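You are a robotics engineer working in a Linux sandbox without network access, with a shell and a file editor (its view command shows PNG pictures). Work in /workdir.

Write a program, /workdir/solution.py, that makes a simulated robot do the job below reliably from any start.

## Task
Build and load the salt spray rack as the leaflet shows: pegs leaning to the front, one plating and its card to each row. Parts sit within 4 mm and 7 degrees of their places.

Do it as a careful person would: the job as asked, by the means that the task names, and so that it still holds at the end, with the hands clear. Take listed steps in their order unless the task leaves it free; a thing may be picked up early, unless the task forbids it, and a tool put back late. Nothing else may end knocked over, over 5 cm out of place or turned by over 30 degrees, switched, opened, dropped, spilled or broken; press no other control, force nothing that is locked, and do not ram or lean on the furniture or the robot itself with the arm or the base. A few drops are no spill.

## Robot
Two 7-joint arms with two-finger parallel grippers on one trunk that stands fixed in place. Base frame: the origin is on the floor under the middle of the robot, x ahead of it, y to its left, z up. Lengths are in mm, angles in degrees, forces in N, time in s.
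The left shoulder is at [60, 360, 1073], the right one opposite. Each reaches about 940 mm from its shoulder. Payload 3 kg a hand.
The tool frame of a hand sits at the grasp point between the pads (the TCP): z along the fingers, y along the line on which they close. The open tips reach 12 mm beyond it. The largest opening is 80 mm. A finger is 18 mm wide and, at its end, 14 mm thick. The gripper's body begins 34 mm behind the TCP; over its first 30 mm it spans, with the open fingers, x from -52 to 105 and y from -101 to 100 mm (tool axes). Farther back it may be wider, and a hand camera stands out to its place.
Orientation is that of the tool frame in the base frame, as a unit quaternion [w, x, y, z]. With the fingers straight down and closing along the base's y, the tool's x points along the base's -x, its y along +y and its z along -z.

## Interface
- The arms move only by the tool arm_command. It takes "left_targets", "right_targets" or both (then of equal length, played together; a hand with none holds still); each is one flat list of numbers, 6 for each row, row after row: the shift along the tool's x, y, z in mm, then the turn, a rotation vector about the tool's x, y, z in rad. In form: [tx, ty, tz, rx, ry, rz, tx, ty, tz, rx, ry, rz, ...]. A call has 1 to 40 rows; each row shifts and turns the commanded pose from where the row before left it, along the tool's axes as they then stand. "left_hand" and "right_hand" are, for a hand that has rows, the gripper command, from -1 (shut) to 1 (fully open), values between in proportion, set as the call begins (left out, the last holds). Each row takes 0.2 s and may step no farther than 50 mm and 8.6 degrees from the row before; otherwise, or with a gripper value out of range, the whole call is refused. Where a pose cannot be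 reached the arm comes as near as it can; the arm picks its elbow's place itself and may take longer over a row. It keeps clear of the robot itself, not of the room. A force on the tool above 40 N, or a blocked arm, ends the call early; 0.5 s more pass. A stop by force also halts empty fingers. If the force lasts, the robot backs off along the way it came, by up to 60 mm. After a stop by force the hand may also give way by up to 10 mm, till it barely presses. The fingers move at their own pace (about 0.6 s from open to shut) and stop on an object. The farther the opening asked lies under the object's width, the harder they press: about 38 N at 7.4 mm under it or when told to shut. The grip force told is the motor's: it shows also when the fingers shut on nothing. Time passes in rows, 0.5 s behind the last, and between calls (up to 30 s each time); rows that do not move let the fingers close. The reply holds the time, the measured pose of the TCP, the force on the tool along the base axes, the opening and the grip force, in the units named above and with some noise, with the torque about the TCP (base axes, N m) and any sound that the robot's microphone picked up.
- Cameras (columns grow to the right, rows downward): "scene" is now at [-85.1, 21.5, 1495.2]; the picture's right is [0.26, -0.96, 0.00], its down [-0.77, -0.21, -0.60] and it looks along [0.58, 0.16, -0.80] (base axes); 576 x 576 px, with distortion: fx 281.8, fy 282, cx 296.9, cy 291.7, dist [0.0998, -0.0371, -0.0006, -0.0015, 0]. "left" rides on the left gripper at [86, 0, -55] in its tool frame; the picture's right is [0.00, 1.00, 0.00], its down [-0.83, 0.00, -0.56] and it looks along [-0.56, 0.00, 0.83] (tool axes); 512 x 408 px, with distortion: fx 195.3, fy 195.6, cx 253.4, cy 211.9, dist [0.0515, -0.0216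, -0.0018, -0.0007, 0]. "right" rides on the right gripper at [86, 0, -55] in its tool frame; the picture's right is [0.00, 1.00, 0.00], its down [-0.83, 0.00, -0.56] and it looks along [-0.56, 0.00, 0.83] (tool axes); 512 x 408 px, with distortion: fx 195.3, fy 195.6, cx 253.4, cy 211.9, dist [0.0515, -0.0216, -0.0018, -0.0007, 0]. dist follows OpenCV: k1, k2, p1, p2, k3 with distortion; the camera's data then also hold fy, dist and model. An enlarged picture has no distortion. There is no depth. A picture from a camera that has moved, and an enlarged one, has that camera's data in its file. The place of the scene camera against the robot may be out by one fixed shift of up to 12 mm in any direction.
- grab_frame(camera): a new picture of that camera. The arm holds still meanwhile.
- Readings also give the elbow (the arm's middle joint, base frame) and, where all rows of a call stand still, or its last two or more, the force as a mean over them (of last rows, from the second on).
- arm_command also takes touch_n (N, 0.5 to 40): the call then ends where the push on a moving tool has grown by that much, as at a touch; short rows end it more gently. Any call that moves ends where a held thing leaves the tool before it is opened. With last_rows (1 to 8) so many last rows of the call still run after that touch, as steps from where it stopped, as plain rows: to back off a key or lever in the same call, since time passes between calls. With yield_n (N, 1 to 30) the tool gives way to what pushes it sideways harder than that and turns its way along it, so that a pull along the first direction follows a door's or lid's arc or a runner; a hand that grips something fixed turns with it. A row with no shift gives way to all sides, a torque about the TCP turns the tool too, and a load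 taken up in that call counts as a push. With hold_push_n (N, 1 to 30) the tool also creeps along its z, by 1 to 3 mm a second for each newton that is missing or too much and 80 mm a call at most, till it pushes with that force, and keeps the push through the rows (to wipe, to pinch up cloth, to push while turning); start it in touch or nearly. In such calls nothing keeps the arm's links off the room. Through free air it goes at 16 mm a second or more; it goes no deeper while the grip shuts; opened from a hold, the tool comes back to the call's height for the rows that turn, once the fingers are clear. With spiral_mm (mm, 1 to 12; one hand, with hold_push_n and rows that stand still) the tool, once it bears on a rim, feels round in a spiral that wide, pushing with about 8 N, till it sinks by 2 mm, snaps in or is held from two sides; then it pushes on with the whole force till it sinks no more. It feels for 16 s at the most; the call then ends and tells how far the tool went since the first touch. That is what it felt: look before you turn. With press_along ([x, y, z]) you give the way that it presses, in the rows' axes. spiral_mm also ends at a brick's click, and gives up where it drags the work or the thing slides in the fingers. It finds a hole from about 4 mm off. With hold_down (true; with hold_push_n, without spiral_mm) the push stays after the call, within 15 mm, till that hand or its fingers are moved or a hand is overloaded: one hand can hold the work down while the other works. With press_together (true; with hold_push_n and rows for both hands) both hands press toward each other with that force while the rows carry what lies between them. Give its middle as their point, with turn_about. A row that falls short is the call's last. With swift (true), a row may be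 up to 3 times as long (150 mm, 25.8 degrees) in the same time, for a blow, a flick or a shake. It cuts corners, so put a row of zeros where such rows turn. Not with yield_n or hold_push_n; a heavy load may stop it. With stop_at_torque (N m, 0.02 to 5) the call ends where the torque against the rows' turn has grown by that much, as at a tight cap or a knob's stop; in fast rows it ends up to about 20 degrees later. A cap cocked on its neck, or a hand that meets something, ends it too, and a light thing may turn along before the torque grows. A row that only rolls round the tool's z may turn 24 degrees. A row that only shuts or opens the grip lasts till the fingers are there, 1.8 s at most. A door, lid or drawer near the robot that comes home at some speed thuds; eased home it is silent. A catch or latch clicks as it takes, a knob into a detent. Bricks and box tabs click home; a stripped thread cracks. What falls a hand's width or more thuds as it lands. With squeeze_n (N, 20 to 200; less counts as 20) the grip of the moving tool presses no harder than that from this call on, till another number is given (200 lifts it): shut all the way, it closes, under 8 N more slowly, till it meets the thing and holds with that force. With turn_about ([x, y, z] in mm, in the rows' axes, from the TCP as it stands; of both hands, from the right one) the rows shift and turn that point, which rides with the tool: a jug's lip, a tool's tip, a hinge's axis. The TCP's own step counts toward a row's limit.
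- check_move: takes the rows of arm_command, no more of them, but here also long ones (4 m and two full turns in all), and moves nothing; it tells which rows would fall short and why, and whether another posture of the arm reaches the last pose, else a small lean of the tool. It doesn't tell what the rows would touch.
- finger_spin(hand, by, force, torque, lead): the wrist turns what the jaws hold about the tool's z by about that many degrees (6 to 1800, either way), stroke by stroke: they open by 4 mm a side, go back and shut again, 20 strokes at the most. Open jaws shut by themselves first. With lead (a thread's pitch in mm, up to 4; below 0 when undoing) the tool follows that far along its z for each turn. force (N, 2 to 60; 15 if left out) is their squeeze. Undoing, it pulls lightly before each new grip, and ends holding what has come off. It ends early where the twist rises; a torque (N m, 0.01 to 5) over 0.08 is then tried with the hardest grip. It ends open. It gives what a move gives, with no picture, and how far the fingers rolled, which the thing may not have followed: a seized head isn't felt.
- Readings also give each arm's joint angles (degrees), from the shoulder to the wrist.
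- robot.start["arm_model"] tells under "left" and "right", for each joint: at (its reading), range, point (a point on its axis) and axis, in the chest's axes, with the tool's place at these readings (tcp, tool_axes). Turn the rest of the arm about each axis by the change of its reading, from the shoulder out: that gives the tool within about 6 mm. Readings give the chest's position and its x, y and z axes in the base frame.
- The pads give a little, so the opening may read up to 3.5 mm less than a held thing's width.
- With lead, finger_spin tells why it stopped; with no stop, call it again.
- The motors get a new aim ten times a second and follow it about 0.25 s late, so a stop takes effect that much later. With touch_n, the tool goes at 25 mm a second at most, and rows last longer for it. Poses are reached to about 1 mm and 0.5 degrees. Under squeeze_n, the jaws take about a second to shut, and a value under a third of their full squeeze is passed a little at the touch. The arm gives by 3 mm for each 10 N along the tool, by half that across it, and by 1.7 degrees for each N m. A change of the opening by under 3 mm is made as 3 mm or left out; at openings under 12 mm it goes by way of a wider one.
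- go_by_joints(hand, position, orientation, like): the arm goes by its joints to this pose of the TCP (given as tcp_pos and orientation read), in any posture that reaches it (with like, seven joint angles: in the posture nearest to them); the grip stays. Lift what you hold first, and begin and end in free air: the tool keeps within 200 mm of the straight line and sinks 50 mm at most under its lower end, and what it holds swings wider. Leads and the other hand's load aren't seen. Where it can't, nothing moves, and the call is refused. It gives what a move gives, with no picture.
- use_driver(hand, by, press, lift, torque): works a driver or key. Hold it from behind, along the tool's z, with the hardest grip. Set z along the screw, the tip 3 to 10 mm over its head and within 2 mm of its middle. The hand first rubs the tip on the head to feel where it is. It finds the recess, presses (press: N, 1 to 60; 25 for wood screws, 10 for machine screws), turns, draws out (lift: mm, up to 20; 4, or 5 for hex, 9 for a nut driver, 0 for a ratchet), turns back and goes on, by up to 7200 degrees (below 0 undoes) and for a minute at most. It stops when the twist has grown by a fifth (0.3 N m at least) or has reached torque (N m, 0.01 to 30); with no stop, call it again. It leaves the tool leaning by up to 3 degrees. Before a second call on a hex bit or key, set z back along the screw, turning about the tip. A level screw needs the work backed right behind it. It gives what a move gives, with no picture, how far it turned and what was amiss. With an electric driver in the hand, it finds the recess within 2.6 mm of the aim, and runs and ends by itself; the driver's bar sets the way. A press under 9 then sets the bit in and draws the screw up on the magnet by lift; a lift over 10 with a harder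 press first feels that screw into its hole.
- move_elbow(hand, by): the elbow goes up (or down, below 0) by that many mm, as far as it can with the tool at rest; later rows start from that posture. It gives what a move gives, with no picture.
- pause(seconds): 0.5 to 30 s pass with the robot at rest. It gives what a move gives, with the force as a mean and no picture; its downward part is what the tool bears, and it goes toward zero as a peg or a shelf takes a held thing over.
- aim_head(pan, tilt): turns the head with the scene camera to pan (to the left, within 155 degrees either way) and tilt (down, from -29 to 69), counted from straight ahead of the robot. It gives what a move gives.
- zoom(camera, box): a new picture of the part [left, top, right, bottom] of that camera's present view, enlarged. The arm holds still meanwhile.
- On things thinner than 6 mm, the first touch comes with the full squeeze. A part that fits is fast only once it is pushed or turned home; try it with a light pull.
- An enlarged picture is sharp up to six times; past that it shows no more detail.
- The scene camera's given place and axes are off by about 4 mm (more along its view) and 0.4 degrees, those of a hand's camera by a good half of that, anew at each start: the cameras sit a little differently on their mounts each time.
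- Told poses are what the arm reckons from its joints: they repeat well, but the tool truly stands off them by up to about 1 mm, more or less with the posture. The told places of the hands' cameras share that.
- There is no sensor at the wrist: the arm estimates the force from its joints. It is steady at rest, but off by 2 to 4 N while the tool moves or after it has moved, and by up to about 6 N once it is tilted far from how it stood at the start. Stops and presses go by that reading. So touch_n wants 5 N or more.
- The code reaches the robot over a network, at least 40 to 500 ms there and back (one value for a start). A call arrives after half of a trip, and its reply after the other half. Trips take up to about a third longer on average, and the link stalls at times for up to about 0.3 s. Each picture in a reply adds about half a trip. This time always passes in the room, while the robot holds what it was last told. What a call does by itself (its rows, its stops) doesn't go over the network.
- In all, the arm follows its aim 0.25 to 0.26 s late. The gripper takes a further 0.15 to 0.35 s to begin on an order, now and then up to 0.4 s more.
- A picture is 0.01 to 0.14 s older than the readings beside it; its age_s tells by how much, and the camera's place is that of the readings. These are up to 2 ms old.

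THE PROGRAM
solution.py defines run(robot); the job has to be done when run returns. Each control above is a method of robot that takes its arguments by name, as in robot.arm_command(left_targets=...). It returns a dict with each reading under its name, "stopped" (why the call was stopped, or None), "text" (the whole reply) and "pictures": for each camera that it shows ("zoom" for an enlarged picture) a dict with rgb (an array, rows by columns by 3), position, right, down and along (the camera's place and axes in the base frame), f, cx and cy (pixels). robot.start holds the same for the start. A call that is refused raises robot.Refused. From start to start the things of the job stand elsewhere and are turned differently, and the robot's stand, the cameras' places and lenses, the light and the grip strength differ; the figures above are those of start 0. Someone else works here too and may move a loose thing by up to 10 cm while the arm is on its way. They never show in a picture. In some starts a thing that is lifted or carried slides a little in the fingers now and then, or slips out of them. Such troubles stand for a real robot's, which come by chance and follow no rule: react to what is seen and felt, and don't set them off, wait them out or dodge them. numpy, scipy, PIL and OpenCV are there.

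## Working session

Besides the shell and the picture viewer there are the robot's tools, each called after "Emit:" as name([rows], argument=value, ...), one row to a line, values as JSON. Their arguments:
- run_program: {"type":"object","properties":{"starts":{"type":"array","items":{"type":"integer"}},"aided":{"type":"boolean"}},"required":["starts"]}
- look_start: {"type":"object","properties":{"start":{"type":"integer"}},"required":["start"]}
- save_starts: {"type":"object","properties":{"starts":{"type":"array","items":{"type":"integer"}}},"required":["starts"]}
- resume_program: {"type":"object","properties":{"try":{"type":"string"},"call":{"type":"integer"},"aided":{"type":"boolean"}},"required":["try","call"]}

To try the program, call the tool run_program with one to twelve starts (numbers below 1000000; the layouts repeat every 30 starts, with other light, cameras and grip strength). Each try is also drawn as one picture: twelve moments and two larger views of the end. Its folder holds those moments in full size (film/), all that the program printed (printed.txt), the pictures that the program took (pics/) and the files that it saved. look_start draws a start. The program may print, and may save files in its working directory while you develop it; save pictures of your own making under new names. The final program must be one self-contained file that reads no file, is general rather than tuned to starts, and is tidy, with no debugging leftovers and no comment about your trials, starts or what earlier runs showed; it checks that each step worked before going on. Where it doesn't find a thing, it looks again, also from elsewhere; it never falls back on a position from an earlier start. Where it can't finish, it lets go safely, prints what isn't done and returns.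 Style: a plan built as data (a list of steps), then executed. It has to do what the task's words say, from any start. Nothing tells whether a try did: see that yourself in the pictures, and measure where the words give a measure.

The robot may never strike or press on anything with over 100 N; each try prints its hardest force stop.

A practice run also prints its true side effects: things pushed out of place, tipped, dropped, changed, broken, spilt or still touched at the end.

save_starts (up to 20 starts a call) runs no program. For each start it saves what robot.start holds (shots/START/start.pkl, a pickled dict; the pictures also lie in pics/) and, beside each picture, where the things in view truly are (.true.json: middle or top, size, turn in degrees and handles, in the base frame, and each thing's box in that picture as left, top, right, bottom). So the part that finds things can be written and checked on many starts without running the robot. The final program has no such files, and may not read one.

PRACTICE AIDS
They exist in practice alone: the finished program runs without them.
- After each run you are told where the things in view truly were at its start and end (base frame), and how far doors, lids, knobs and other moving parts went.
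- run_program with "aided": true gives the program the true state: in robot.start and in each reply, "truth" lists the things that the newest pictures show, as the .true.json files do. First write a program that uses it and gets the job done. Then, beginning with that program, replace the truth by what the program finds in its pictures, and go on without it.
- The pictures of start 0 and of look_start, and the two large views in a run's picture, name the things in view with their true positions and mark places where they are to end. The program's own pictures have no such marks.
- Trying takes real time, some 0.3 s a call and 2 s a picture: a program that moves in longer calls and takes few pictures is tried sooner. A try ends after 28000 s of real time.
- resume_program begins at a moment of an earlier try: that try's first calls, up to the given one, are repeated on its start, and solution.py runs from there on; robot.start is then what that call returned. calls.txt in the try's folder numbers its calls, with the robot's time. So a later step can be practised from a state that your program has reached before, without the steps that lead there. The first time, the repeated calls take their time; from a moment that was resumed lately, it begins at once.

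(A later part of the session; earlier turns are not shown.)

```bash
cd /workdir && cat src/50_bench.py
```

```text
# ---------------------------------------------------------------- what is where

def around(centre, radius):
    return tuple((c - radius, c + radius) for c in centre[:2])


def padded(bodies, margin):
    """Corners of boxes round the bodies, with a margin."""
    return np.vstack([apply(b.pose, box(*zip(b.solid.low - margin, b.solid.high + margin))) for b in bodies])


def level(move, about):
    """The part of a small move that keeps things flat on the bench, as it acts at a point."""
    x, y, _ = apply(move, about)
    return pose(x, y, 0, heading(move)) @ pose(*-about[:2])


def flat(T):
    return pose(*T[:2, 3], BENCH, heading(T))


class Bench:
    """The things on the bench as last seen, and the moves of the arms among them."""
    SURE, LIKELY = 0.66, 0.5
    MARGIN, CELL = 18.0, 5.0
    REACH = (150, 900), (-550, 850)
    SORTS = list(dict.fromkeys((step.kind, step.colour) for step in PLAN))

    def __init__(self, robot):
        self.robot = robot
        self.arms = [Arm(robot, "left"), Arm(robot, "right")]
        self.scene = Camera(robot, "scene")
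        self.scene_pose = camera_pose(self.scene.data)
        self.area = self.REACH
        self.top = Body(TOP, pose(z=BENCH))
        self.shoulders = [Body(SHOULDER, pose(*arm.shoulder)) for arm in self.arms]
        self.fixtures, self.rack, self.loose = {}, {}, []
        self.eyes, self.bare = [], None

    def things(self, *but):
        return [b for b in [*self.fixtures.values(), *self.rack.values(), *self.loose] if b not in but]

    def room(self, bodies, limit):
        return min(body.clearance(thing, limit) for body in bodies for thing in [self.top, *self.shoulders, *self.things()])

    # -- moving

    def travel(self, arm, target):
        """Takes the arm to the target by the shortest way that keeps clear of everything."""
        arm.raise_elbow()
        start = arm.pose
        ends = [(T[:3, 3], self.room(arm.bodies(T), self.MARGIN)) for T in (start, target)]
        bearable = max(arm.strain(start), arm.strain(target))

        def is_clear(tool, care):
            wanted = min(care * self.MARGIN, *(room + care * np.linalg.norm(tool[:3, 3] - end) / 4 for end, room in ends))
            return arm.strain(tool) < bearable + 6 / care and self.room(arm.bodies(tool), self.MARGIN) > wanted - 1.5

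        def length(route):
            return sum(gap(a, b)[0] + 10 for a, b in zip([start, *route], route))
        routes = []
        for up, over, back in itertools.product((0, 15, 35, 65, 110, 170, 280), (0, 20, 50, 110, 240), (0, 60, 140)):
            routes.append([pose(-back, 0, rise) @ T for rise, T in ((up, start), (over, target)) if rise or back] + [target])
        routes.sort(key=length)
        for care in (1.0, 0.5, 0.15):
            refusals = 0
            for route in routes:
                poses = arm.through(route, step=12, turn=5)
                if refusals < 4 and all(is_clear(T, care) for first in (3, 1, 2, 0) for T in poses[first::4]):
                    if arm.can_reach(route):
                        return arm.go(route)
                    refusals += 1
        arm.is_stuck = True
        raise Setback(f"the {arm.side} arm has no clear way")

    def park(self, *arms):
        for arm in arms:
            if not arm.is_wound_up and gap(arm.pose, arm.parking)[0] > 10:
                with contextlib.suppress(Setback):
                    self.travel(arm, arm.parking)
            if arm.is_wound_up or gap(arm.pose, arm.parking)[0] > 10:
                arm.unwind()

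    def call_on(self, arm):
        self.park(*(other for other in self.arms if other is not arm or arm.is_wound_up))

    def overlook(self, point, radius, arms=None):
        """Brings a hand's camera over the point, at another place than the last few times; returns that arm."""
        distance, options = 150 + 1.2 * radius, []
        arms = arms or [arm for arm in self.arms if arm.part] or self.arms
        for arm, yaw, pitch, slant in itertools.product(arms, range(-180, 180, 45), (0, 15), (15, 30, 45)):
            turned = pose(yaw=yaw) @ DOWN @ pose(pitch=pitch)
            eye = point - distance * apply(pose(yaw=yaw, pitch=-slant), (0, 0, -1))
            tool = pose(*eye - apply(turned, arm.mount[:3, 3])) @ turned
            stale = sum(max(0, 1 - np.linalg.norm(eye - old) / (0.55 * distance)) for old in self.eyes[-3:])
            hidden = any(fixture.hides(eye, np.array([point + (0, 0, 25)]))[0] for fixture in self.fixtures.values())
            away, turn = gap(arm.pose, tool)
            if slant + pitch <= 45:
                options.append((arm.strain(tool) + slant / 8 + turn / 90 + away / 400 + 12 * stale + 20 * hidden, arm, tool, eye))
        roomy = (option for option in sorted(options, key=lambda o: o[0]) if self.room(option[1].bodies(option[2], Arm.OPEN), 30) >= 30)
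        for _, arm, tool, eye in itertools.islice(roomy, 6):
            self.call_on(arm)
            if arm.can_reach([tool]):
                self.travel(arm, tool)
                if not arm.part:
                    arm.grip(Arm.OPEN)
                self.eyes.append(eye)
                return arm
        raise Setback("there is no room to look from above")

    # -- looking

    def scene_view(self, area, height=80):
        return self.scene.view(self.scene_pose, box(*area, (BENCH, BENCH + height)))

    def scene_sights(self):
        """The bench in strips, each with its view, while the arms are out of the way."""
        self.park(*self.arms)
        depth, (right, left) = self.area
        borders = np.linspace(right, left, 5)
        return [(self.scene_view((depth, (a - 140, b + 140))), (depth, (a - 15, b + 15))) for a, b in zip(borders, borders[1:])]

    def hand_view(self, spot, radius, arms=None):
        arm = self.overlook(spot, radius, arms)
        view = arm.look(box(*around(spot, radius), (BENCH, BENCH + 60)))
        view.screens += arm.bodies(arm.pose)[1:]
        return view

    def find_base(self, view, area, lift=1.0):
        """The base in that area, by the best of several fits: its front face and its top can pass for each other."""
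        for _, base in detect([(view, area)], BASE, "grey", pose(z=BENCH), (-135, -45), lift=lift):
            guesses = [base.moved(pose(x)) for x in (0, -12, 12, -24, 24)]
            result, base = max(((settle(guess, [view], 4, 0.8, lift=lift), guess) for guess in guesses), key=lambda f: f[0].support)
            if result.support > self.LIKELY:
                return base.moved(result.move)
        raise Setback("the base is not in sight")

    def turn_head(self, pan):
        self.robot.aim_head(pan=pan, tilt=53)
        self.scene_pose = camera_pose(self.robot.grab_frame(camera="scene")["pictures"]["scene"])

    def survey(self):
        """Calibrates the cameras and finds the bench, the base and what stands behind it."""
        self.area = self.REACH
        for arm in self.arms:
            arm.go([arm.clear_of_bench, arm.parking])
        overview = self.scene_view(self.area, 300)
        base = self.find_base(overview, self.area, lift=6)
        close = self.scene.view(self.scene_pose, padded([base], 30))
        seen = self.find_base(close, around(base.centre, 40), lift=5)
        self.scene.white = overview.white = np.median(close.rgb[close.silhouette([seen])], axis=0)
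        self.rack["base"] = base = Body(BASE, flat(seen.pose))
        self.correct_scene(base.pose @ inv(seen.pose), overview)
        for arm in self.arms[::-1]:
            calibrated = arm.calibrate()
            view = self.hand_view(base.centre, 150, [arm])
            arm.camera.white = view.white = np.median(view.rgb[view.silhouette([base]) & ~view.silhouette(view.screens)], axis=0)
            if not (calibrated or arm.calibrate()):
                raise Setback(f"the {arm.side} camera does not show the fingers")
        seen = flat(self.find_base(view, around(base.centre, 130)).pose)
        if gap(base.pose, seen)[0] < 25:
            self.correct_scene(seen @ inv(base.pose), overview)
        base.pose = seen

    def correct_scene(self, move, overview):
        """Shifts the head camera's pose, and finds the bench's edges, the wall and the leaflet with it."""
        self.scene_pose = overview.pose = move @ self.scene_pose
        overview.eye = overview.pose[:3, 3]
        xs, ys = np.arange(100, 1000, 3.0), np.arange(-600, 900, 3.0)
        green = overview.flatten(overview.likeness("bench"), xs, ys, BENCH) > 0.5
        self.area = tuple(axis[np.flatnonzero(counts > 0.2 * counts.max())[[0, -1]]] for axis, counts in ((xs, green.sum(1)), (ys, green.sum(0))))
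        back = self.area[0][1]
        self.fixtures["wall"] = Body(WALL, pose(back))
        behind = ((back - 130, back), around(self.rack["base"].centre, 250)[1])
        self.find_fixture("leaflet", [(overview, behind)], LEAFLET, "paper", (-105, -75))

    def find_fixture(self, name, sights, solid, colour, yaws):
        for quality, body in detect(sights, solid, colour, pose(z=BENCH), yaws):
            if quality > self.LIKELY:
                self.fixtures[name] = body

    def missing(self, kind, colour):
        """How many parts of that sort are neither in the rack, nor in a hand, nor seen lying about."""
        wanted = sum(step.kind is kind and step.colour == colour and step.name not in self.rack for step in PLAN)
        known = [*self.loose, *(arm.part for arm in self.arms if arm.part)]
        return wanted - sum(part.kind is kind and part.colour == colour for part in known)

    def missing_sorts(self):
        return [sort for sort in self.SORTS if self.missing(*sort) > 0]

    def take_stock(self, least=SURE):
        """Finds the missing parts: with the head camera, then with the hands' cameras, first where it showed likely ones."""
        sights = self.scene_sights()
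        self.find_fixture("stand", sights, STAND, "wood", (-180, 0))
        self.find_fixture("tray", sights, TRAY, "white", (-90, 90))
        doubtful = []
        for kind, colour in sorted(self.missing_sorts(), key=lambda sort: -sort[0].solid.size):
            for quality, body in detect(sights, kind.solid, colour, kind.rests[0], kind.yaws, self.missing(kind, colour), self.things()):
                if quality > (self.SURE if kind in (ENDS, BARS) else self.LIKELY):
                    self.loose.append(Part(body.solid, body.pose, colour, kind))
                else:
                    doubtful.append((body.centre, body.span + 20))
        self.map_bare_bench(self.scene_view(self.area))
        depth, (right, left) = self.area
        sweep = [np.array([np.mean(depth), y, BENCH]) for y in np.linspace(left - 150, right + 150, 5)]
        fellows = [part.centre for part in self.loose if any(part.kind is kind for kind, _ in self.missing_sorts())]
        sweep.sort(key=lambda spot: sum(np.linalg.norm(spot - centre) for centre in fellows or [self.rack["base"].centre]))
        if "stand" in self.fixtures and any(kind is CARDS for kind, _ in self.missing_sorts()):
            doubtful.append((self.fixtures["stand"].centre, 110))
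        for spot, radius in doubtful + [(spot, 210) for spot in sweep]:
            if self.missing_sorts():
                self.review(spot, radius, least)

    def grid(self):
        return [np.arange(low, high, self.CELL) for low, high in self.area]

    def map_bare_bench(self, view):
        """Notes which cells of the bench hold nothing but known things."""
        known = view.silhouette([thing for thing in self.things() if thing.solid is not WALL])
        bare = view.flatten(np.maximum(view.match("bench"), known), *self.grid(), BENCH) > 0.5
        self.bare = ndimage.binary_closing(bare, iterations=2)

    def level_ground(self, *but):
        """A function that tells for places on the bench how far it is to the nearest edge of the bench or of anything on it."""
        free = self.bare.copy()
        for thing in self.things(*but):
            cells = np.rint((apply(thing.pose, thing.solid.points)[:, :2] - [low for low, _ in self.area]) / self.CELL).astype(int)
            free[tuple(cells[((cells >= 0) & (cells < free.shape)).all(1)].T)] = False
        return RegularGridInterpolator(self.grid(), self.CELL * ndimage.distance_transform_edt(free), bounds_error=False, fill_value=0)

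    def ground_under(self, x, y):
        """The known thing that lies at a place, if any, and the height of what one would set a part on there."""
        eye = np.array([x, y, BENCH + 1000])
        for thing in self.things():
            depth = thing.solid.cast(apply(inv(thing.pose), eye), -thing.pose[2:3, :3])[0][0]
            if depth < 1000:
                return thing, eye[2] - depth
        return None, BENCH

    def confirm(self, part, view, shift, least, share):
        """Corrects a loose part's pose by a view; tells whether enough of its edges and of its colour are there."""
        others, turn = self.things(part), 100 * shift / part.solid.size
        result = settle(part, [view], shift, turn, others, *((shift, turn) if part.askew else (min(1.5, shift / 2), 0.3)))
        seen = part.moved(result.move)
        if result.support < least or view.colour_share(seen, part.colour, others) < share:
            return False
        part.pose = seen.pose
        return True

    def review(self, spot, radius=150, least=SURE, suspects=()):
        """Looks round a spot from above, forgets the parts that are gone and finds the missing ones, at last from close by."""
        spot = np.r_[spot[:2], BENCH]
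        views = [self.hand_view(spot, radius)]
        for part in [part for part in self.loose if np.linalg.norm(part.centre - spot) < 0.8 * radius]:
            if views[0].shows(part.corners).mean() > 0.9 and not self.confirm(part, views[0], 2.5, 0.5, 0.3):
                self.loose.remove(part)
        if self.missing_sorts():
            views.append(self.hand_view(spot, radius))
        distant = []
        for kind, colour in self.missing_sorts():
            for quality, part in hunt(views, around(spot, radius), kind, colour, self.missing(kind, colour), self.things(), suspects):
                if radius > part.span + 25 and 0.45 < quality < 0.92:
                    distant.append((part, self.LIKELY if quality > least else least))
                elif quality > least:
                    if kind is CARDS and part.pose[2, 2] < 0.9 and is_upside_down(part, max(views, key=lambda view: view.silhouette([part]).sum())):
                        part.pose = part.pose @ pose(z=40, pitch=180)
                    self.loose.append(part)
        for part, enough in distant:
            if self.missing(part.kind, part.colour) > 0:
                self.review(part.centre, part.span, enough, [part])

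    def shift_rack(self, move):
        for body in self.rack.values():
            body.pose = move @ body.pose

    def find_rack(self):
        """Looks at the base from above and takes the rack to be where it now stands."""
        base, rack = self.rack["base"], list(self.rack.values())
        view = self.hand_view(base.centre, 210)
        for is_far in (False, True):
            move = flat(self.find_base(view, around(base.centre, 130)).pose) @ inv(base.pose) if is_far else pose()
            result = fit([body.moved(move) for body in rack], [view], move @ base.pose, (6, 6, 1, 0.2, 0.2, 2), self.things(*rack))
            if result.support > self.SURE - 0.05 * is_far:
                return self.shift_rack(level(result.move @ move, base.centre))
        raise Setback("the rack is not in sight")
```

```bash
cd /workdir && sed -n 1,300p src/60_job.py
```

```text
# ---------------------------------------------------------------- choosing grasps and places

def cheapest(options, extra, count, patience=500):
    """The cheapest options, which begin with a cost, once a further cost that is slow to reckon has been added."""
    ranked = []
    for cost, *option in sorted(options, key=lambda o: o[0])[:patience]:
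        if len(ranked) >= count and cost > ranked[count - 1][0]:
            break
        ranked.append((cost + extra(*option), *option))
        ranked.sort(key=lambda o: o[0])
    return ranked[:count]


def stands(place):
    return abs(place[2, 2]) > 0.9


def way_out(place, tool):
    """The way in which the hand comes to a part and leaves it: along the part's axis if it stands, else along the fingers."""
    up = place[:3, 2] * np.sign(place[2, 2]) if stands(place) else -tool[:3, 2]
    return unit(up - (up @ tool[:3, 1]) * tool[:3, 1])


@dataclass(eq=False)
class Reach:
    """A grasp on a part at some place."""
    place: np.ndarray
    grasp: Grasp
    part: Part = None
    cramp: float = None

    def __post_init__(self):
        self.tool = self.place @ self.grasp.pose
        self.slant = (tilt(self.tool) / 25) ** 2

    def raised(self, height):
        return pose(*height * way_out(self.place, self.tool)) @ self.tool


class Planner:
    """Weighs grasps and places by the room that they leave the hand and the reach that they ask of the arm."""
    STEEPEST, AFFORDABLE = 66.0, 45.0

    def __init__(self, bench):
        self.bench = bench
        self.mishaps = []

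    def reaches(self, kind, grasp, place, part=None):
        found = [Reach(place @ symmetry, grasp, part) for symmetry in kind.symmetries]
        return [reach for reach in found if tilt(reach.tool) < self.STEEPEST]

    def cramp(self, reach, ignoring=()):
        """A cost for how little room the open hand has at the grasp and on its way there, and for mishaps with it."""
        if reach.cramp is None:
            bench, gape = self.bench, reach.grasp.gape
            x, _, z = -way_out(reach.place, reach.tool) @ reach.tool[:3, :3]
            coming, stopped = (Body(swept_hand(gape, 3 * round(np.degrees(np.arctan2(x, z)) / 3)), reach.raised(height))
                               for height in (0, reach.grasp.slack))
            room = min(12, 4 * bench.top.clearance(stopped, 3) + 4)
            if reach.part:
                room = min(room, 4 * reach.part.clearance(Body(hand_solid(gape), reach.tool), 3) + 2)
            for thing in [*bench.shoulders, *bench.things(reach.part, *ignoring)]:
                room = min(room, 3 * stopped.clearance(thing, 3) + 3 if thing.solid in (TRAY, STAND, BASE) else coming.clearance(thing, 12))
            failures = sum(away < 8 and turn < 12 for away, turn in (gap(reach.tool, tool) for tool in self.mishaps))
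            reach.cramp = ((12 - room) / 4) ** 2 + 10 * max(0, 1 - room) + 8 * failures
        return reach.cramp

    def effort(self, arm, reach, before):
        """A cost for bringing the tool to a grasp from where it was before."""
        spins = [arm.spin_and_tilt(tool)[0] for tool in (before, reach.tool)]
        return arm.strain(reach.tool) + reach.slant + gap(before, reach.tool)[0] / 200 + abs(spins[1] - spins[0]) / 120

    def first_in_reach(self, ranked, limit):
        for cost, arm, take, *put in ranked:
            if cost < limit:
                self.bench.call_on(arm)
                if arm.can_reach([T for reach in (take, *put) for T in (reach.raised(60), reach.tool, reach.raised(60))]):
                    return arm, take, *put
        return None

    def to_seat(self, parts, goal):
        """The arm and the grasps, at one of the parts and at the goal, of the best way to put it in; None if there is none."""
        kind, options = parts[0].kind, []
        for grasp in kind.grasps:
            takes = [take for part in parts for take in self.reaches(kind, grasp, part.pose, part)]
            puts = self.reaches(kind, grasp, goal)
            for arm in self.bench.arms:
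                first, second = ([(self.effort(arm, r, arm.pose), arm.spin_and_tilt(r.tool)[0], r) for r in reaches] for reaches in (takes, puts))
                options += [(grasp.cost + a + b + abs(s - t) / 90 + np.linalg.norm(take.tool[:3, 3] - put.tool[:3, 3]) / 150, arm, take, put)
                            for (a, s, take), (b, t, put) in itertools.product(first, second)]
        return self.first_in_reach(cheapest(options, lambda arm, take, put: self.cramp(take) + self.cramp(put), 10), self.AFFORDABLE)

    def to_take(self, parts, grasps):
        """The arm and the grasp of the best way to take one of the parts; None if there is none."""
        options = [(grasp.cost + self.detour(part.kind, grasp) + self.effort(arm, take, arm.pose), arm, take)
                   for part, grasp, arm in itertools.product(parts, grasps, self.bench.arms)
                   for take in self.reaches(part.kind, grasp, part.pose, part)]
        return self.first_in_reach(cheapest(options, lambda arm, take: self.cramp(take), 10), 1.5 * self.AFFORDABLE)

    def in_the_way(self, parts):
        """The loose parts that keep the hand from the best grasp on one of the parts."""
        kind, others = parts[0].kind, [other for other in self.bench.loose if other not in parts]
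        options = [(self.promise(kind, take), take) for part in parts for take in self.all_reaches(kind, part.pose, part)]
        for _, take in cheapest(options, lambda take: self.cramp(take, others), 1):
            hand = Body(hand_solid(take.grasp.gape), take.tool)
            return [other for other in others if hand.clearance(other, 3) < 3]
        return []

    def all_reaches(self, kind, place, part=None):
        return [reach for grasp in kind.grasps + kind.rough_grasps for reach in self.reaches(kind, grasp, place, part)]

    def promise(self, kind, take):
        """A cost for a grasp that is still to come, with whichever arm suits it."""
        return take.grasp.cost + take.slant + self.detour(kind, take.grasp) + min(arm.strain(take.tool) for arm in self.bench.arms)

    def next_grasp(self, kind, place, *ignoring):
        """A cost for the best grasp on a part that comes to lie at that place."""
        takes = [(self.promise(kind, take), take) for take in self.all_reaches(kind, place)]
        return min((cost for cost, _ in cheapest(takes, lambda take: self.cramp(take, ignoring), 1)), default=np.inf)

    @functools.cache
    def detour(self, kind, grasp):
        """A cost for the setting down that a grasp needs before the part can be put in."""
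        return 0 if grasp in kind.grasps else min((cost for cost, *_ in self.stances(kind, grasp)), default=np.inf)

    def stances(self, kind, grasp):
        """The ways to set a part down over the origin from that grasp, best first: a cost, the grasp, and how the part will rest."""
        found, hand = [], hand_solid(grasp.gape)

        def lowered(place):
            body = Body(kind.solid, place)
            return pose(*-body.centre[:2], -body.corners[:, 2].min()) @ place
        for rest, lean, symmetry in itertools.product(kind.rests, both_ways((0, kind.lean)), kind.symmetries):
            reach = Reach(lowered(rest @ symmetry @ grasp.pose @ pose(pitch=lean) @ inv(grasp.pose)), grasp)
            if tilt(reach.tool) < self.STEEPEST:
                room = self.bench.top.clearance(Body(hand, pose(500, 0, BENCH) @ reach.tool), 8)
                if room > -1.5:
                    cost = (kind.wobble if rest is kind.rests[0] else 25) + abs(lean) / 6 + reach.slant + (8 - room) / 2
                    found.append((cost, reach, lowered(rest @ symmetry)))
        return sorted(found, key=lambda f: f[0])

    def to_bench(self, arm):
        """The grasp at the best free place for what the arm holds: one from which it can be taken up well again."""
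        bench, kind = self.bench, arm.part.kind
        _, stance, rest = [*self.stances(kind, Grasp(inv(arm.hold), arm.grasp.width, slack=arm.grasp.slack)), *self.stances(kind, arm.grasp)][0]
        outline = apply(rest, kind.solid.points[::len(kind.solid.points) // 60 + 1])
        spots = box(*(np.arange(low + 30, high - 20, 24) for low, high in bench.area), (0,))[:, :2]
        distance_to_edge, options = bench.level_ground(), []
        rooms = {yaw: distance_to_edge(spots[:, None] + apply(pose(yaw=yaw), outline)[:, :2]).min(1) for yaw in range(0, 360, 30)}
        for n in np.flatnonzero(np.max([*rooms.values()], axis=0) > 8):
            ground, z = bench.ground_under(*spots[n])
            if ground is None or ground.solid in (TRAY, BASE):
                cost = sum(np.linalg.norm(spots[n] - body.centre[:2]) for body in (arm.held, bench.rack["base"])) / 100
                cost += max(0, bench.area[0][0] + 90 - spots[n, 0]) / 10 - 4 * (kind is NUTS and ground is not None and ground.solid is TRAY)
                for yaw in (yaw for yaw in rooms if rooms[yaw][n] > 8):
                    there = pose(*spots[n], z, yaw)
                    put = Reach(there @ stance.place, stance.grasp)
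                    options.append((cost + max(0, 35 - rooms[yaw][n]) / 4 + self.effort(arm, put, arm.pose), put, there @ rest))

        def crowding(put, _):
            return self.cramp(put) + 100 * (min(Body(kind.solid, pose(z=3) @ put.place).clearance(thing, 1) for thing in bench.things()) < 1)
        roomy = cheapest(options, crowding, 150)
        ranked = cheapest(roomy, lambda put, place: self.next_grasp(kind, place), 10)
        choice = self.first_in_reach([(cost, arm, put) for cost, put, _ in ranked], 3 * self.AFFORDABLE)
        if choice is None:
            raise Setback("there is no free place on the bench")
        return choice[1]

    def slides(self, part):
        """Level shifts that take a part over free ground, never toward an edge of the bench."""
        bench, raised = self.bench, part.moved(pose(z=1.5))
        others = bench.things(part)
        rooms = [min(1, raised.clearance(other, 1)) - 0.5 for other in others]
        low, high = np.array(bench.area).T
        low, high = np.minimum(low + 40, part.centre[:2]), np.maximum(high - 40, part.centre[:2])
        for angle in np.radians(np.arange(0, 360, 15)):
            for length in range(4, 150, 4):
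                shift = pose(length * np.cos(angle), length * np.sin(angle))
                body = raised.moved(shift)
                if (body.centre[:2] < low).any() or (body.centre[:2] > high).any() \
                        or any(body.clearance(other, 1) < room for other, room in zip(others, rooms)):
                    break
                if length in (20, 40, 64, 100, 148):
                    yield shift

    def to_nudge(self, part):
        """The arm and the fingertip's poses at both ends of the best way to drag a part to where it can be grasped; None if there is none."""
        bench, top = self.bench, pose(*part.centre[:2], part.corners[:, 2].max())
        shifts = [(gap(pose(), shift)[0] / 30 + (60 - min(part.moved(shift).clearance(thing, 60) for thing in bench.things(part))) / 4, shift)
                  for shift in self.slides(part)]
        shifts = cheapest(shifts, lambda shift: self.next_grasp(part.kind, shift @ part.pose, part), 8, patience=25)
        touches = [Reach(top, grasp) for grasp in fingertip_touches()]
        touches = [min((touch.grasp.cost + self.effort(arm, touch, arm.pose), n, touch) for n, arm in enumerate(bench.arms)) for touch in touches]
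        touches = cheapest(touches, lambda n, touch: self.cramp(touch, [part]), 12, patience=4000)
        options = [(a + b, bench.arms[n], touch, Reach(shift @ top, touch.grasp)) for (a, n, touch), (b, shift) in itertools.product(touches, shifts)]

        def passage(arm, touch, end):
            way = [Reach(top + share * (end.place - top), touch.grasp) for share in (0.2, 0.4, 0.6, 0.8, 1.0)]
            return max(self.cramp(reach, [part]) for reach in way) + arm.strain(end.tool)
        return self.first_in_reach(cheapest(options, passage, 10), 3 * self.AFFORDABLE)

    def stand_shift(self, card, group, home, enough):
        """The small slide of the stand, first in the group, that gives one of its cards the most room; None if it has enough."""
        bench, stand, distance_to_edge = self.bench, group[0], self.bench.level_ground(*self.bench.things())

        def tightness(move):
            takes = [(take.grasp.cost + take.slant, take) for grasp in CARDS.grasps for take in self.reaches(CARDS, grasp, move @ card.pose)]
            return cheapest(takes, lambda take: self.cramp(take, group), 1)[0][0]

        def is_free(body):
            return all(body.clearance(thing, 3) >= 3 for thing in bench.things(*group)) and distance_to_edge(body.corners[:, :2]).min() > 0
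        present = tightness(pose())
        if present < enough:
            return None
        shifts = [(x, y) for x in range(0, -41, -10) for y in range(0, -41, -10) if np.hypot(x, y) < 42]
        places = [pose(x, y) @ home @ pose(yaw=yaw) for x, y in shifts for yaw in (-11, 0, 11, 22)]
        moves = [(np.dot(gap(stand.pose, place), (1 / 30, 1 / 18)), place @ inv(stand.pose)) for place in places if is_free(Body(STAND, place))]
        for cost, move in cheapest(moves, tightness, 1):
            return move if cost < present - 1 else None
        return None


# ---------------------------------------------------------------- the job

class Job:
    APPROACH, LIFT, HOVER, PRESS = 65.0, 35.0, 8.0, 2.5
    ATTEMPTS, ROUNDS = 9, 2
    OFF, TURNED = 3.2, 5.5
    SLIDES = ((0.15, 0.15, 0.15, 0.2, 0.2, 0.2), (0.2, 0.15, 5, 0.2, 1, 0.2), (0.2, 0.3, 5, 3, 4, 4),
              (4, 0.15, 5, 0.2, 6, 0.2), (4, 1, 5, 4, 8, 8))

    def __init__(self, robot):
        self.bench = Bench(robot)
        self.planner = Planner(self.bench)
        self.arm = self.bench.arms[0]
        self.symmetry = self.stand_home = self.spot = None
        self.least, self.fumbles = 0.7, 0

    @contextlib.contextmanager
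    def reporting(self, what):
        """Tells of a setback or a refusal, and goes on after the block."""
        try:
            yield
        except (Setback, self.bench.robot.Refused) as setback:
            print(f"{what}: {setback}")

    def goal(self, step):
        return self.bench.rack[step.guides[0]].pose @ step.seat

    def mishap(self, tool, what):
        self.planner.mishaps.append(tool)
        return Setback(what)

    # -- taking

    def sight(self, part, shift, least, share):
        """Corrects a loose part's pose by a close look, unless other things hide it."""
        view = self.arm.look(padded([part], 2 * shift + 4))
        is_hidden = view.shows(apply(part.pose @ pose(z=1), part.solid.points), self.bench.things(part)).mean() < 0.2 and part.solid.size < 100
        if not is_hidden and not self.bench.confirm(part, view, shift, least - 0.1 * part.askew, share):
            self.bench.loose.remove(part)
            raise Setback("the part is not where it was seen")

    def seize(self, arm, take):
        """Closes the fingers on a loose part; returns its pose in the tool's frame."""
        self.arm, part, grasp = arm, take.part, take.grasp
        part.pose, self.spot = take.place, part.centre
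        self.bench.travel(arm, take.raised(self.APPROACH))
        arm.grip(grasp.gape)
        self.sight(part, 3.0, self.least, 0.25)
        take = Reach(part.pose, grasp)
        if arm.feel([take.raised(self.APPROACH - 15), take.tool]) and gap(arm.pose, take.tool)[0] > 3 + grasp.slack:
            raise self.mishap(take.tool, "the hand touched something on its way down")
        self.sight(part, 1.0, self.least - 0.15, 0.0)
        if gap(part.pose @ grasp.pose, arm.pose)[0] > 1.8:
            arm.feel([part.pose @ grasp.pose])
        offset = untwist(inv(part.pose @ grasp.pose) @ arm.pose)
        arm.grip(grasp.width - grasp.pinch)
        if not -3.5 < arm.opening - grasp.width < 1.2:
            arm.grip(grasp.gape)
            self.bench.loose.remove(part)
            raise self.mishap(take.tool, "the fingers did not close on the part")
        return inv(grasp.pose @ twist(offset * [1, 0, 1, 0, 1, 0]))

    def take(self, arm, take):
        hold = self.seize(arm, take)
        self.bench.loose.remove(take.part)
        arm.part, arm.grasp, arm.hold, self.fumbles = take.part, take.grasp, hold, 0
        self.lift(way_out(take.place, arm.pose) if stands(take.place) else Z)

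    def lift(self, up):
        """Lifts the held part; near an edge of the bench, it is drawn inward as soon as it is free."""
        arm, (front, back) = self.arm, self.bench.area[0]
        x, straight = arm.held.centre[0], pose(*self.LIFT * up) @ arm.pose
        top = pose(np.clip(front + 70 - x, 0, 20) - np.clip(x - back + 120, 0, 35)) @ straight
        for free in (pose(*height * up) @ arm.pose for height in (4, 10, 16, 22)):
            if gap(top, straight)[0] > 5 and all(self.bench.room(arm.bodies(T), 3) > 2 for T in arm.between(free, top, step=3)):
                return arm.go([free, top])
```

```bash
cd /workdir && sed -n 300,600p src/60_job.py; cat build.sh; cat dev_hooks.py; cat drop3_hooks.py
```

```text
                return arm.go([free, top])
        arm.go([straight])

    def check_hold(self):
        """Looks whether the part has slid in the fingers, and takes the simplest slide that explains the picture."""
        arm = self.arm
        view = arm.look(padded([arm.held], 8))
        fits = [fit([arm.held], [view], arm.pose, spread, self.bench.things()) for spread in self.SLIDES]
        best = max(fits, key=lambda f: f.support - 0.06 * fits.index(f))
        if best.support < self.least - 0.2:
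            raise Setback("the part does not lie in the fingers as it did")
        arm.hold = inv(arm.pose) @ best.move @ arm.held.pose

    def release(self, way):
        arm = self.arm
        arm.part = None
        arm.grip(arm.grasp.gape - 1)
        arm.go([pose(*50 * way) @ arm.pose])

    # -- making room

    def set_down(self):
        """Lowers the held part onto a free place until it touches, lets go and looks how it lies."""
        arm = self.arm
        with contextlib.suppress(Setback):
            self.check_hold()
        put = self.planner.to_bench(arm)
        self.bench.travel(arm, pose(z=self.LIFT) @ put.tool)
        self.spot = put.tool[:3, 3]
        arm.feel([pose(z=-12) @ put.tool], step=3, force=7)
        body = arm.held
        self.release(way_out(body.pose, arm.pose))
        self.bench.review(body.centre, body.span, Bench.LIKELY)

    def move_aside(self, parts):
        """Takes one of the parts to a free place and stands it up there if it can; failing that, a neighbour that hems it in."""
        choice = self.planner.to_take(parts, parts[0].kind.grasps + parts[0].kind.rough_grasps)
        for other in () if choice else self.planner.in_the_way(parts):
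            choice = choice or self.planner.to_take([other], other.kind.grasps + other.kind.rough_grasps)
        if choice is None:
            return self.nudge(parts[0])
        self.take(*choice)
        self.set_down()

    def nudge(self, part):
        """Puts a fingertip on a part that no grasp has room for, drags it into the open and looks how it lies."""
        bench, choice, planned = self.bench, self.planner.to_nudge(part), part.centre
        self.spot = planned
        if choice is None:
            bench.loose.remove(part)
            raise Setback("the part lies out of the hand's reach")
        arm, touch, end = choice
        self.arm, shift = arm, end.place @ inv(touch.place)
        bench.travel(arm, touch.raised(self.APPROACH))
        arm.grip(touch.grasp.gape)
        self.sight(part, 3.0, self.least - 0.1, 0.25)
        tool = pose(*part.centre - planned) @ touch.tool
        if not arm.feel([Reach(tool @ inv(touch.grasp.pose), touch.grasp).raised(self.APPROACH - 15), pose(z=6) @ tool], force=7):
            arm.feel([pose(z=BENCH + 3 - part.corners[:, 2].max()) @ tool], step=2, force=7)
        if arm.pose[2, 3] > tool[2, 3] + 3:
            raise self.mishap(touch.tool, "the hand touched something on its way down")
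        pressing = pose(z=-self.PRESS) @ arm.pose
        arm.feel([pressing, shift @ pressing], force=25)
        self.spot = planned + arm.pose[:3, 3] - pressing[:3, 3]
        arm.go([Reach(arm.pose @ inv(touch.grasp.pose), touch.grasp).raised(self.APPROACH)])
        bench.loose.remove(part)
        bench.review((planned + self.spot) / 2, part.span + np.linalg.norm(self.spot - planned) / 2, Bench.LIKELY)

    def free_card(self, card):
        """Slides the stand a little, by one of its cards, as long as that card has too little room for the hand."""
        bench, stand = self.bench, self.bench.fixtures.get("stand")
        cards = [part for part in bench.loose if stand and part.kind is CARDS and stand.surrounds(part.pose[:3, 3], 0) and part.pose[2, 2] > 0.98]
        for enough in (5, 10, 10) if card in cards else ():
            self.stand_home = stand.pose if self.stand_home is None else self.stand_home
            move = self.planner.stand_shift(card, [stand, *cards], self.stand_home, enough)
            choice = None if move is None else self.planner.to_take(cards, CARDS.grasps)
            if not choice:
                return
            self.seize(*choice)
            self.drag_stand(move, [stand, *cards], choice[1].grasp)

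    def drag_stand(self, move, group, grasp):
        """Moves the hand that grips a card in the stand, lets go and looks where the stand has come to."""
        bench, arm, start = self.bench, self.arm, self.arm.pose
        arm.feel([move @ start], step=3)
        for body in group:
            body.pose = level(arm.pose @ inv(start), start[:3, 3]) @ body.pose
        arm.grip(grasp.gape)
        arm.go([pose(z=self.APPROACH) @ arm.pose])
        view = arm.look(padded(group, 15))
        result = fit(group, [view], pose(*start[:3, 3]), (3, 3, 1, 0.2, 0.2, 5), bench.things(*group))
        for body in group:
            body.pose = level(result.move, start[:3, 3]) @ body.pose

    # -- putting in

    def guides(self, step):
        return [self.bench.rack[name] for name in step.guides]

    def landmarks(self, step):
        """The step's guides, and what has been put on them already."""
        rack = self.bench.rack
        return self.guides(step) + [rack[other.name] for other in PLAN if other.guides == step.guides and other.name in rack]

    def aim(self, step, guides, shift):
        """The seat as the hand's camera shows it."""
        bench, arm = self.bench, self.arm
        self.check_hold()
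        goal = self.goal(step) @ self.symmetry
        view = arm.look(padded([Body(step.kind.solid, goal)], 45))
        view.disregard(arm.held)
        result = fit(guides, [view], pose(*goal[:3, 3]), (shift, shift, 1.0, 0.2, 0.2, shift / 3), [*bench.things(*guides), arm.held])
        if result.support < self.least - 0.1:
            raise Setback("the rack is not where it was seen")
        bench.shift_rack(level(result.move, goal[:3, 3]))
        return result.move @ goal

    def insert(self, step):
        bench, arm, hover = self.bench, self.arm, step.kind.depth + self.HOVER
        outward = inv(self.symmetry)[:3, 2]

        def over(seat, height):
            return seat @ pose(*height * outward) @ inv(arm.hold)
        bench.travel(arm, over(self.goal(step) @ self.symmetry, hover + 30))
        self.spot = self.goal(step)[:3, 3]
        seat = self.aim(step, self.landmarks(step), 2.0)
        if arm.feel([over(seat, hover + 20), over(seat, hover)]):
            raise self.mishap(over(seat, 0), "the part touched something over its seat")
        for force in (12, 20):
            seat = self.aim(step, self.guides(step), 0.8)
            arm.feel([over(seat, hover - 4), over(seat, -1.0)], step=2.5, force=force)
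            if (inv(seat) @ arm.held.pose)[:3, 3] @ outward < 2.0:
                break
            arm.feel([over(seat, hover)], force=25)
        else:
            raise self.mishap(over(seat, 0), "the part does not go home")
        bench.rack[step.name] = Part(step.kind.solid, self.goal(step) @ self.symmetry, step.colour, step.kind)
        self.release(seat[:3, :3] @ outward)

    def measure(self, arm, step, part):
        """The part as a fresh look shows it against its guides; None if it is not near its seat."""
        bench, guides = self.bench, self.landmarks(step)
        view = arm.look(padded([part], 40))
        rack = fit(guides, [view], pose(*part.centre), (1.5, 2, 1, 0.2, 0.2, 0.3), [part, *bench.things(*guides)])
        seen = part.moved(rack.move)
        own = fit([seen], [view], pose(*seen.centre), (1.2, 1.2, 1.2, *[80 / part.solid.size] * 3), bench.things())
        seen = seen.moved(own.move)
        if own.support < 0.45 or view.colour_share(seen, part.colour, bench.things()) < 0.2:
            return None
        return Part(part.solid, inv(rack.move) @ seen.pose, part.colour, part.kind, askew=True)

    def verify(self, step, arm):
        """Makes sure that a step's part is home, by a second look from elsewhere if the first leaves doubt."""
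        bench = self.bench
        expected = bench.rack.pop(step.name)
        places = [Body(expected.solid, self.goal(step) @ symmetry) for symmetry in step.kind.symmetries]
        for again in (False, True):
            if again:
                bench.rack[step.name] = expected
                arm = bench.overlook(expected.centre, 30)
                del bench.rack[step.name]
            part = self.measure(arm, step, expected)
            if part:
                off, turned = np.linalg.norm(places[0].centre - part.centre), min(gap(place.pose, part.pose)[1] for place in places)
                if off < self.OFF and turned < self.TURNED:
                    bench.rack[step.name] = expected
                    print(f"{step.name}: {off:.1f} mm and {turned:.1f} degrees from its place")
                    return
        if part:
            bench.loose.append(part)
            raise Setback(f"the part sits {off:.1f} mm and {turned:.1f} degrees from its place")
        raise Setback("the part is not at its place")

    # -- the steps

    def fetch(self, step):
        """Takes up a part for the step, with a grasp that can put it in."""
        seated = Body(step.kind.solid, self.goal(step))
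        for _ in range(5):
            parts = [part for part in self.bench.loose if part.kind is step.kind and part.colour == step.colour]
            if not parts:
                raise Setback("no such part is in sight")
            blocking = [part for part in self.bench.loose if part.centre[2] > BENCH + 25 and part.clearance(seated, 14) < 14][:1]
            choice = None
            if set(blocking) <= set(parts):
                self.free_card(parts[0])
                choice = self.planner.to_seat(blocking or parts, seated.pose)
            if choice:
                arm, take, put = choice
                self.symmetry = inv(seated.pose) @ put.place
                return self.take(arm, take)
            self.move_aside(blocking or parts)
        raise Setback("the part cannot be brought into a pose to be put in")

    def recover(self, step):
        """Draws the hand out of whatever went wrong and looks at what has changed there, then farther and farther round."""
        arm, bench = self.arm, self.bench
        tip = arm.pose[:3, 3]
        if bench.room(arm.bodies(arm.pose), 20) < 20:
            arm.feel([pose(z=40) @ arm.pose], step=15, force=25)
        if arm.part:
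            self.fumbles += 1
            return self.set_down() if self.symmetry is None or self.fumbles > 2 else bench.find_rack()
        seated = Part(step.kind.solid, self.goal(step), step.colour, step.kind)
        if bench.missing(step.kind, step.colour) > 0 and self.spot is not None:
            if np.linalg.norm(self.spot - seated.centre) < 60:
                bench.rack[step.name] = seated
                with contextlib.suppress(Setback):
                    return self.verify(step, bench.overlook(seated.centre, 30))
            bench.review(self.spot, seated.span + 50)
            if bench.missing(step.kind, step.colour) > 0:
                bench.review((self.spot + tip) / 2, 200)
        if bench.missing(step.kind, step.colour) > 0:
            bench.take_stock(min(Bench.SURE, self.least))

    def see_through(self, step):
        searches, self.spot = 0, None
        for attempt in range(self.ATTEMPTS):
            self.least = 0.7 - 0.025 * attempt
            with self.reporting(step.name):
                if attempt:
                    self.recover(step)
                    searches += self.bench.missing(step.kind, step.colour) > 0
                if step.name not in self.bench.rack:
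                    if not self.arm.part:
                        self.symmetry = None
                        self.fetch(step)
                    self.insert(step)
                    self.verify(step, self.arm)
                return
            if searches >= 2:
                break
        self.empty_hand()

    def empty_hand(self):
        for _ in range(3):
            with self.reporting("setting down"):
                if self.arm.part:
                    self.set_down()

    def prepare(self):
        """Finds the base and the parts, with the head turned another way each time that this fails."""
        for pan in (None, 0, 30, -25):
            with self.reporting("looking over the bench"):
                if pan is not None:
                    self.bench.turn_head(pan)
                self.bench.survey()
                return self.bench.take_stock()
        self.bench.rack.clear()

    def inspect(self):
        """Looks once more at the load, and strikes from the rack what is no longer home."""
        steps = [step for step in PLAN if step.kind in (NUTS, CARDS) and step.name in self.bench.rack]
        for guides, row in itertools.groupby(sorted(steps, key=lambda step: step.guides), key=lambda step: step.guides):
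            for n, step in enumerate(row):
                with self.reporting(step.name):
                    if n == 0:
                        self.arm = self.bench.overlook(self.bench.rack[guides[0]].centre, 70)
                    self.verify(step, self.arm)

    def run(self):
        rack = self.bench.rack
        self.prepare()
        for _ in range(self.ROUNDS):
            for step in PLAN:
                if step.name not in rack and all(name in rack for name in step.guides) and not self.arm.part:
                    self.see_through(step)
            self.inspect()
            if all(step.name in rack for step in PLAN):
                break
        self.empty_hand()
        for arm in self.bench.arms:
            with self.reporting("clearing the hands"):
                self.bench.park(arm)
        undone = [step.name for step in PLAN if step.name not in rack]
        print("Not done: " + ", ".join(undone) if undone else "The rack is built and loaded.")


def run(robot):
    Job(robot).run()
#!/bin/bash
cd /workdir
if [ "$1" = final ]; then cat src/*.py > solution.py; else cat src/*.py dev_hooks.py > solution.py; fi
python3 -m py_compile solution.py && wc -l solution.py


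# ======== dev hooks
import time as _t, inspect as _i, json as _j, traceback as _tb
np.set_printoptions(precision=1, suppress=True, linewidth=200)
_T0=_t.time(); _N=[0]; _LOG=[]
def _e(T): return np.r_[T[:3,3],Rotation.from_matrix(T[:3,:3]).as_euler('ZYX',degrees=True)]
def _u(T): v=untwist(T); return np.r_[v[:3],np.degrees(v[3:])]
_NAMES={id(BASE):'base',id(END):'end',id(BAR):'bar',id(NUT):'nut',id(CARD):'card',id(STAND):'stand',id(LEAFLET):'leaflet',id(TRAY):'tray'}
_f=open('log.txt','w')
def _p(*a): print(*a,file=_f,flush=True)
_print=print
def print(*a,**k):
    if 'from its place' not in str(a[0]) or 'sits' in str(a[0]): _print(*a,**k)
    if 'file' not in k: _print('>>>',*a,file=_f,flush=True)
_fit=fit
def fit(bodies,views,frame,spread,screens=()):
    r=_fit(bodies,views,frame,spread,screens)
    st=[s.function for s in _i.stack(0)[1:4]]
    if 'detect' in st or 'find_base' in st or 'hunt' in st: return r
    _N[0]+=1; v=views[-1]
    _p(f'  fit#{_N[0]}',st[2] if st[0]=='settle' else st[1] if st[0][0]=='<' else st[0],_NAMES.get(id(bodies[0].solid),'pads'),_u(inv(frame)@r.move@frame),f'sup {r.support:.2f} f {v.focal:.0f}')
    im=np.ascontiguousarray(np.clip(v.rgb[...,::-1]*1.2,0,255).astype(np.uint8))
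    try:
        for q in v.pixels(Edges(v,[b.moved(r.move) for b in bodies],screens).points): cv2.circle(im,tuple(np.round(q*16).astype(int)),12,(0,0,255),-1,cv2.LINE_AA,4)
    except Exception: pass
    cv2.imwrite(f'f{_N[0]:03d}.jpg',im,[cv2.IMWRITE_JPEG_QUALITY,80])
    return r
_detect=detect
def detect(views,solid,colour,*a,**k):
    t=_t.time(); r=_detect(views,solid,colour,*a,**k)
    _p('  detect',_NAMES.get(id(solid)),colour,len(views),[f'{q:.2f}{_e(b.pose)}' for q,b in r],f'{_t.time()-t:.1f}s'); return r
_follow=Arm.follow
def follow(self,poses,opening=None,**o):
    try: return _follow(self,poses,opening,**o)
    finally:
        r=self.reading; s=self.side; st=[x.function for x in _i.stack(0)[1:4]]
        _p(f"{r['time']:.0f}s",s[0],'/'.join(st[::-1]),len(poses),self.pose[:3,3],'err',_u(inv(poses[-1])@self.pose),'w',r[s+'_width'],r[s+'_gripper_force'],'F',r[s+'_contact_force'],'q',np.round(r[s+'_joint angles']).astype(int).tolist(),(r['stopped'] or '')[:110],*[f'{k}={r[k]}' for k in r if 'sound' in k or 'hear' in k])
Arm.follow=follow
_cs=View.colour_share
def cs(self,body,colour,screens=()):
    r=_cs(self,body,colour,screens)
    if _i.stack(0)[1].function in('confirm','measure'): _p('  colour',colour,f'{r:.2f}')
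    return r
View.colour_share=cs
import pickle as _pk
_TRUTH=[None]
def _dump(o):
    class P(_pk.Pickler):
        def persistent_id(self,x):
            if isinstance(x,(Solid,Kind)):
                for k,v in globals().items():
                    if v is x: return k
        def reducer_override(self,x):
            if isinstance(x,(Solid,Body,View)): return dict,((('_class',type(x).__name__),*((k,v.astype(np.float16) if k=='rgb' else {} if k in('likenesses','heed') else v) for k,v in x.__dict__.items())),)
            return NotImplemented
    with open(f'h{_N[0]:03d}.pkl','wb') as f: P(f).dump(o)
_hunt=hunt
def hunt(views,area,kind,colour,count,known,sus):
    t=_t.time(); r=_hunt(views,area,kind,colour,count,known,sus); _N[0]+=1
    _p(f'  hunt#{_N[0]}',_NAMES.get(id(kind.solid)),colour,[f'{q:.2f}{"A" if b.askew else ""}{np.r_[b.centre,_e(b.pose)[3:]]}' for q,b in r],f'{_t.time()-t:.1f}s')
    word={'white':'bar' if kind is BARS else 'end'}.get(colour,colour)
    tr=[(x['centre'],x['yaw'],x['tilt']) for x in _TRUTH[0] or [] if word in x['name'] and not any(np.linalg.norm(k.centre-x['centre'])<6 for k in known)]
    if tr: _p('    truth',tr)
    ims=[]
    for v in views:
        im=np.ascontiguousarray(np.clip(v.rgb[...,::-1]*1.2,0,255).astype(np.uint8))
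        for q,b in r:
            for u in v.pixels(Edges(v,[b],known).points): cv2.circle(im,tuple(np.round(u*16).astype(int)),9,(0,0,255),-1,cv2.LINE_AA,4)
        ims.append(im)
    cv2.imwrite(f'f{_N[0]:03d}.jpg',np.hstack(ims),[cv2.IMWRITE_JPEG_QUALITY,85]); _dump((views,area,kind,colour,count,known,tr))
    return r
def _timed(cls,name,show):
    old=getattr(cls,name)
    def new(self,*a):
        t=_t.time(); r=old(self,*a); _p('  ',name,show(r) if r is not None else None,f'{_t.time()-t:.1f}s'); return r
    setattr(cls,name,new)
_R=lambda r:f'{_e(r.tool)} tilt {tilt(r.tool):.0f} w {r.grasp.width:.1f} cramp {r.cramp:.1f}'
_timed(Planner,'to_seat',lambda r:f'{r[0].side} {_R(r[1])} -> {_R(r[2])}'); _timed(Planner,'to_take',lambda r:f'{r[0].side} {_R(r[1])}')
_timed(Planner,'to_nudge',lambda r:f'{r[0].side} {_R(r[1])} by {(r[2].place-r[1].place)[:2,3]}'); _timed(Planner,'to_bench',_R); _timed(Planner,'stand_shift',_e)
_cheap=cheapest
def cheapest(o,e,c,**k):
    r=_cheap(o,e,c,**k)
    if c>1: _p('   costs',np.array([x[0] for x in r[:5]]))
    return r
def _wrap(name):
    old=getattr(Arm,name)
    def new(self,*a):
        r0=self.reading; old(self,*a); r=self.reading; s=self.side
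        if r is not r0: _p(f"{r['time']:.0f}s",s[0],name,self.pose[:3,3],'elbow',r0[s+'_elbow'],r[s+'_elbow'],'q',np.round(r[s+'_joint angles']).astype(int).tolist(),(r['stopped'] or '')[:110])
    setattr(Arm,name,new)
_wrap('raise_elbow'); _wrap('unwind')
_can=Arm.can_reach
def can(self,stations):
    reply=self.robot.check_move(**self.rows(self.pose,self.through(stations,step=300,turn=45)))
    ok=not any("would fall short" in key for key in reply)
    if not ok: _p('  check_move',self.side,reply['text'][:300].replace('\n',' '))
    return ok
Arm.can_reach=can
_run=run
def run(robot):
    if 'truth' in robot.start:
        z=robot.zoom
        class W:
            def __getattr__(s,k): return getattr(R0,k)
            def zoom(s,**k):
                r=z(**k); _TRUTH[0]=r.get('truth',_TRUTH[0]); return r
        R0=robot; robot=W()
    try: _run(robot)
    except Exception: _p(_tb.format_exc()); _print(_tb.format_exc()[-300:])
    _print('real %.0f s'%(_t.time()-_T0))

# ======== practice: drops into the corridor, short plan
_RNG=[None]; _LAST=[None]; _DONE={}
_go=Arm.go
def go(self,stations):
    if _RNG[0] is None: _RNG[0]=np.random.default_rng(int(self.robot.start['left_tcp_pos'][0]*10))
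    g=_RNG[0]; st=[x.function for x in _i.stack(0)[1:4]]
    _go(self,stations)
    if self.part and st[0]=='lift' and self.part.solid in (NUT,CARD):
        b=_J[0].bench; key=(id(self.part.solid),self.part.colour)
        if key in _DONE or (self.part.solid is NUT and sum(p.colour==self.part.colour and p.solid is NUT for p in b.loose)): return
        _DONE[key]=1
        for _ in range(40):
            xy=apply(b.rack['base'].pose,(g.uniform(145,185),g.uniform(-20,105),0))[:2]
            for z in (835,850,870,890):
                T=pose(*xy,z,self.spin_and_tilt(self.pose)[0])@DOWN@pose(pitch=g.choice([-20,20]))
                T=pose(*xy-(T@self.hold)[:2,3])@T
                if b.room(self.bodies(T,50),10)>=10 and self.can_reach([T]):
                    b.travel(self,T); self.part=None; self.follow([self.pose],self.opening+25); _p('   DROP carry')
                    raise Setback('practice drop')
Arm.go=go
_J=[None]; _ji=Job.__init__
def ji(self,r): _ji(self,r); _J[0]=self
Job.__init__=ji
Job.inspect=lambda s:None; Job.ROUNDS=1
```

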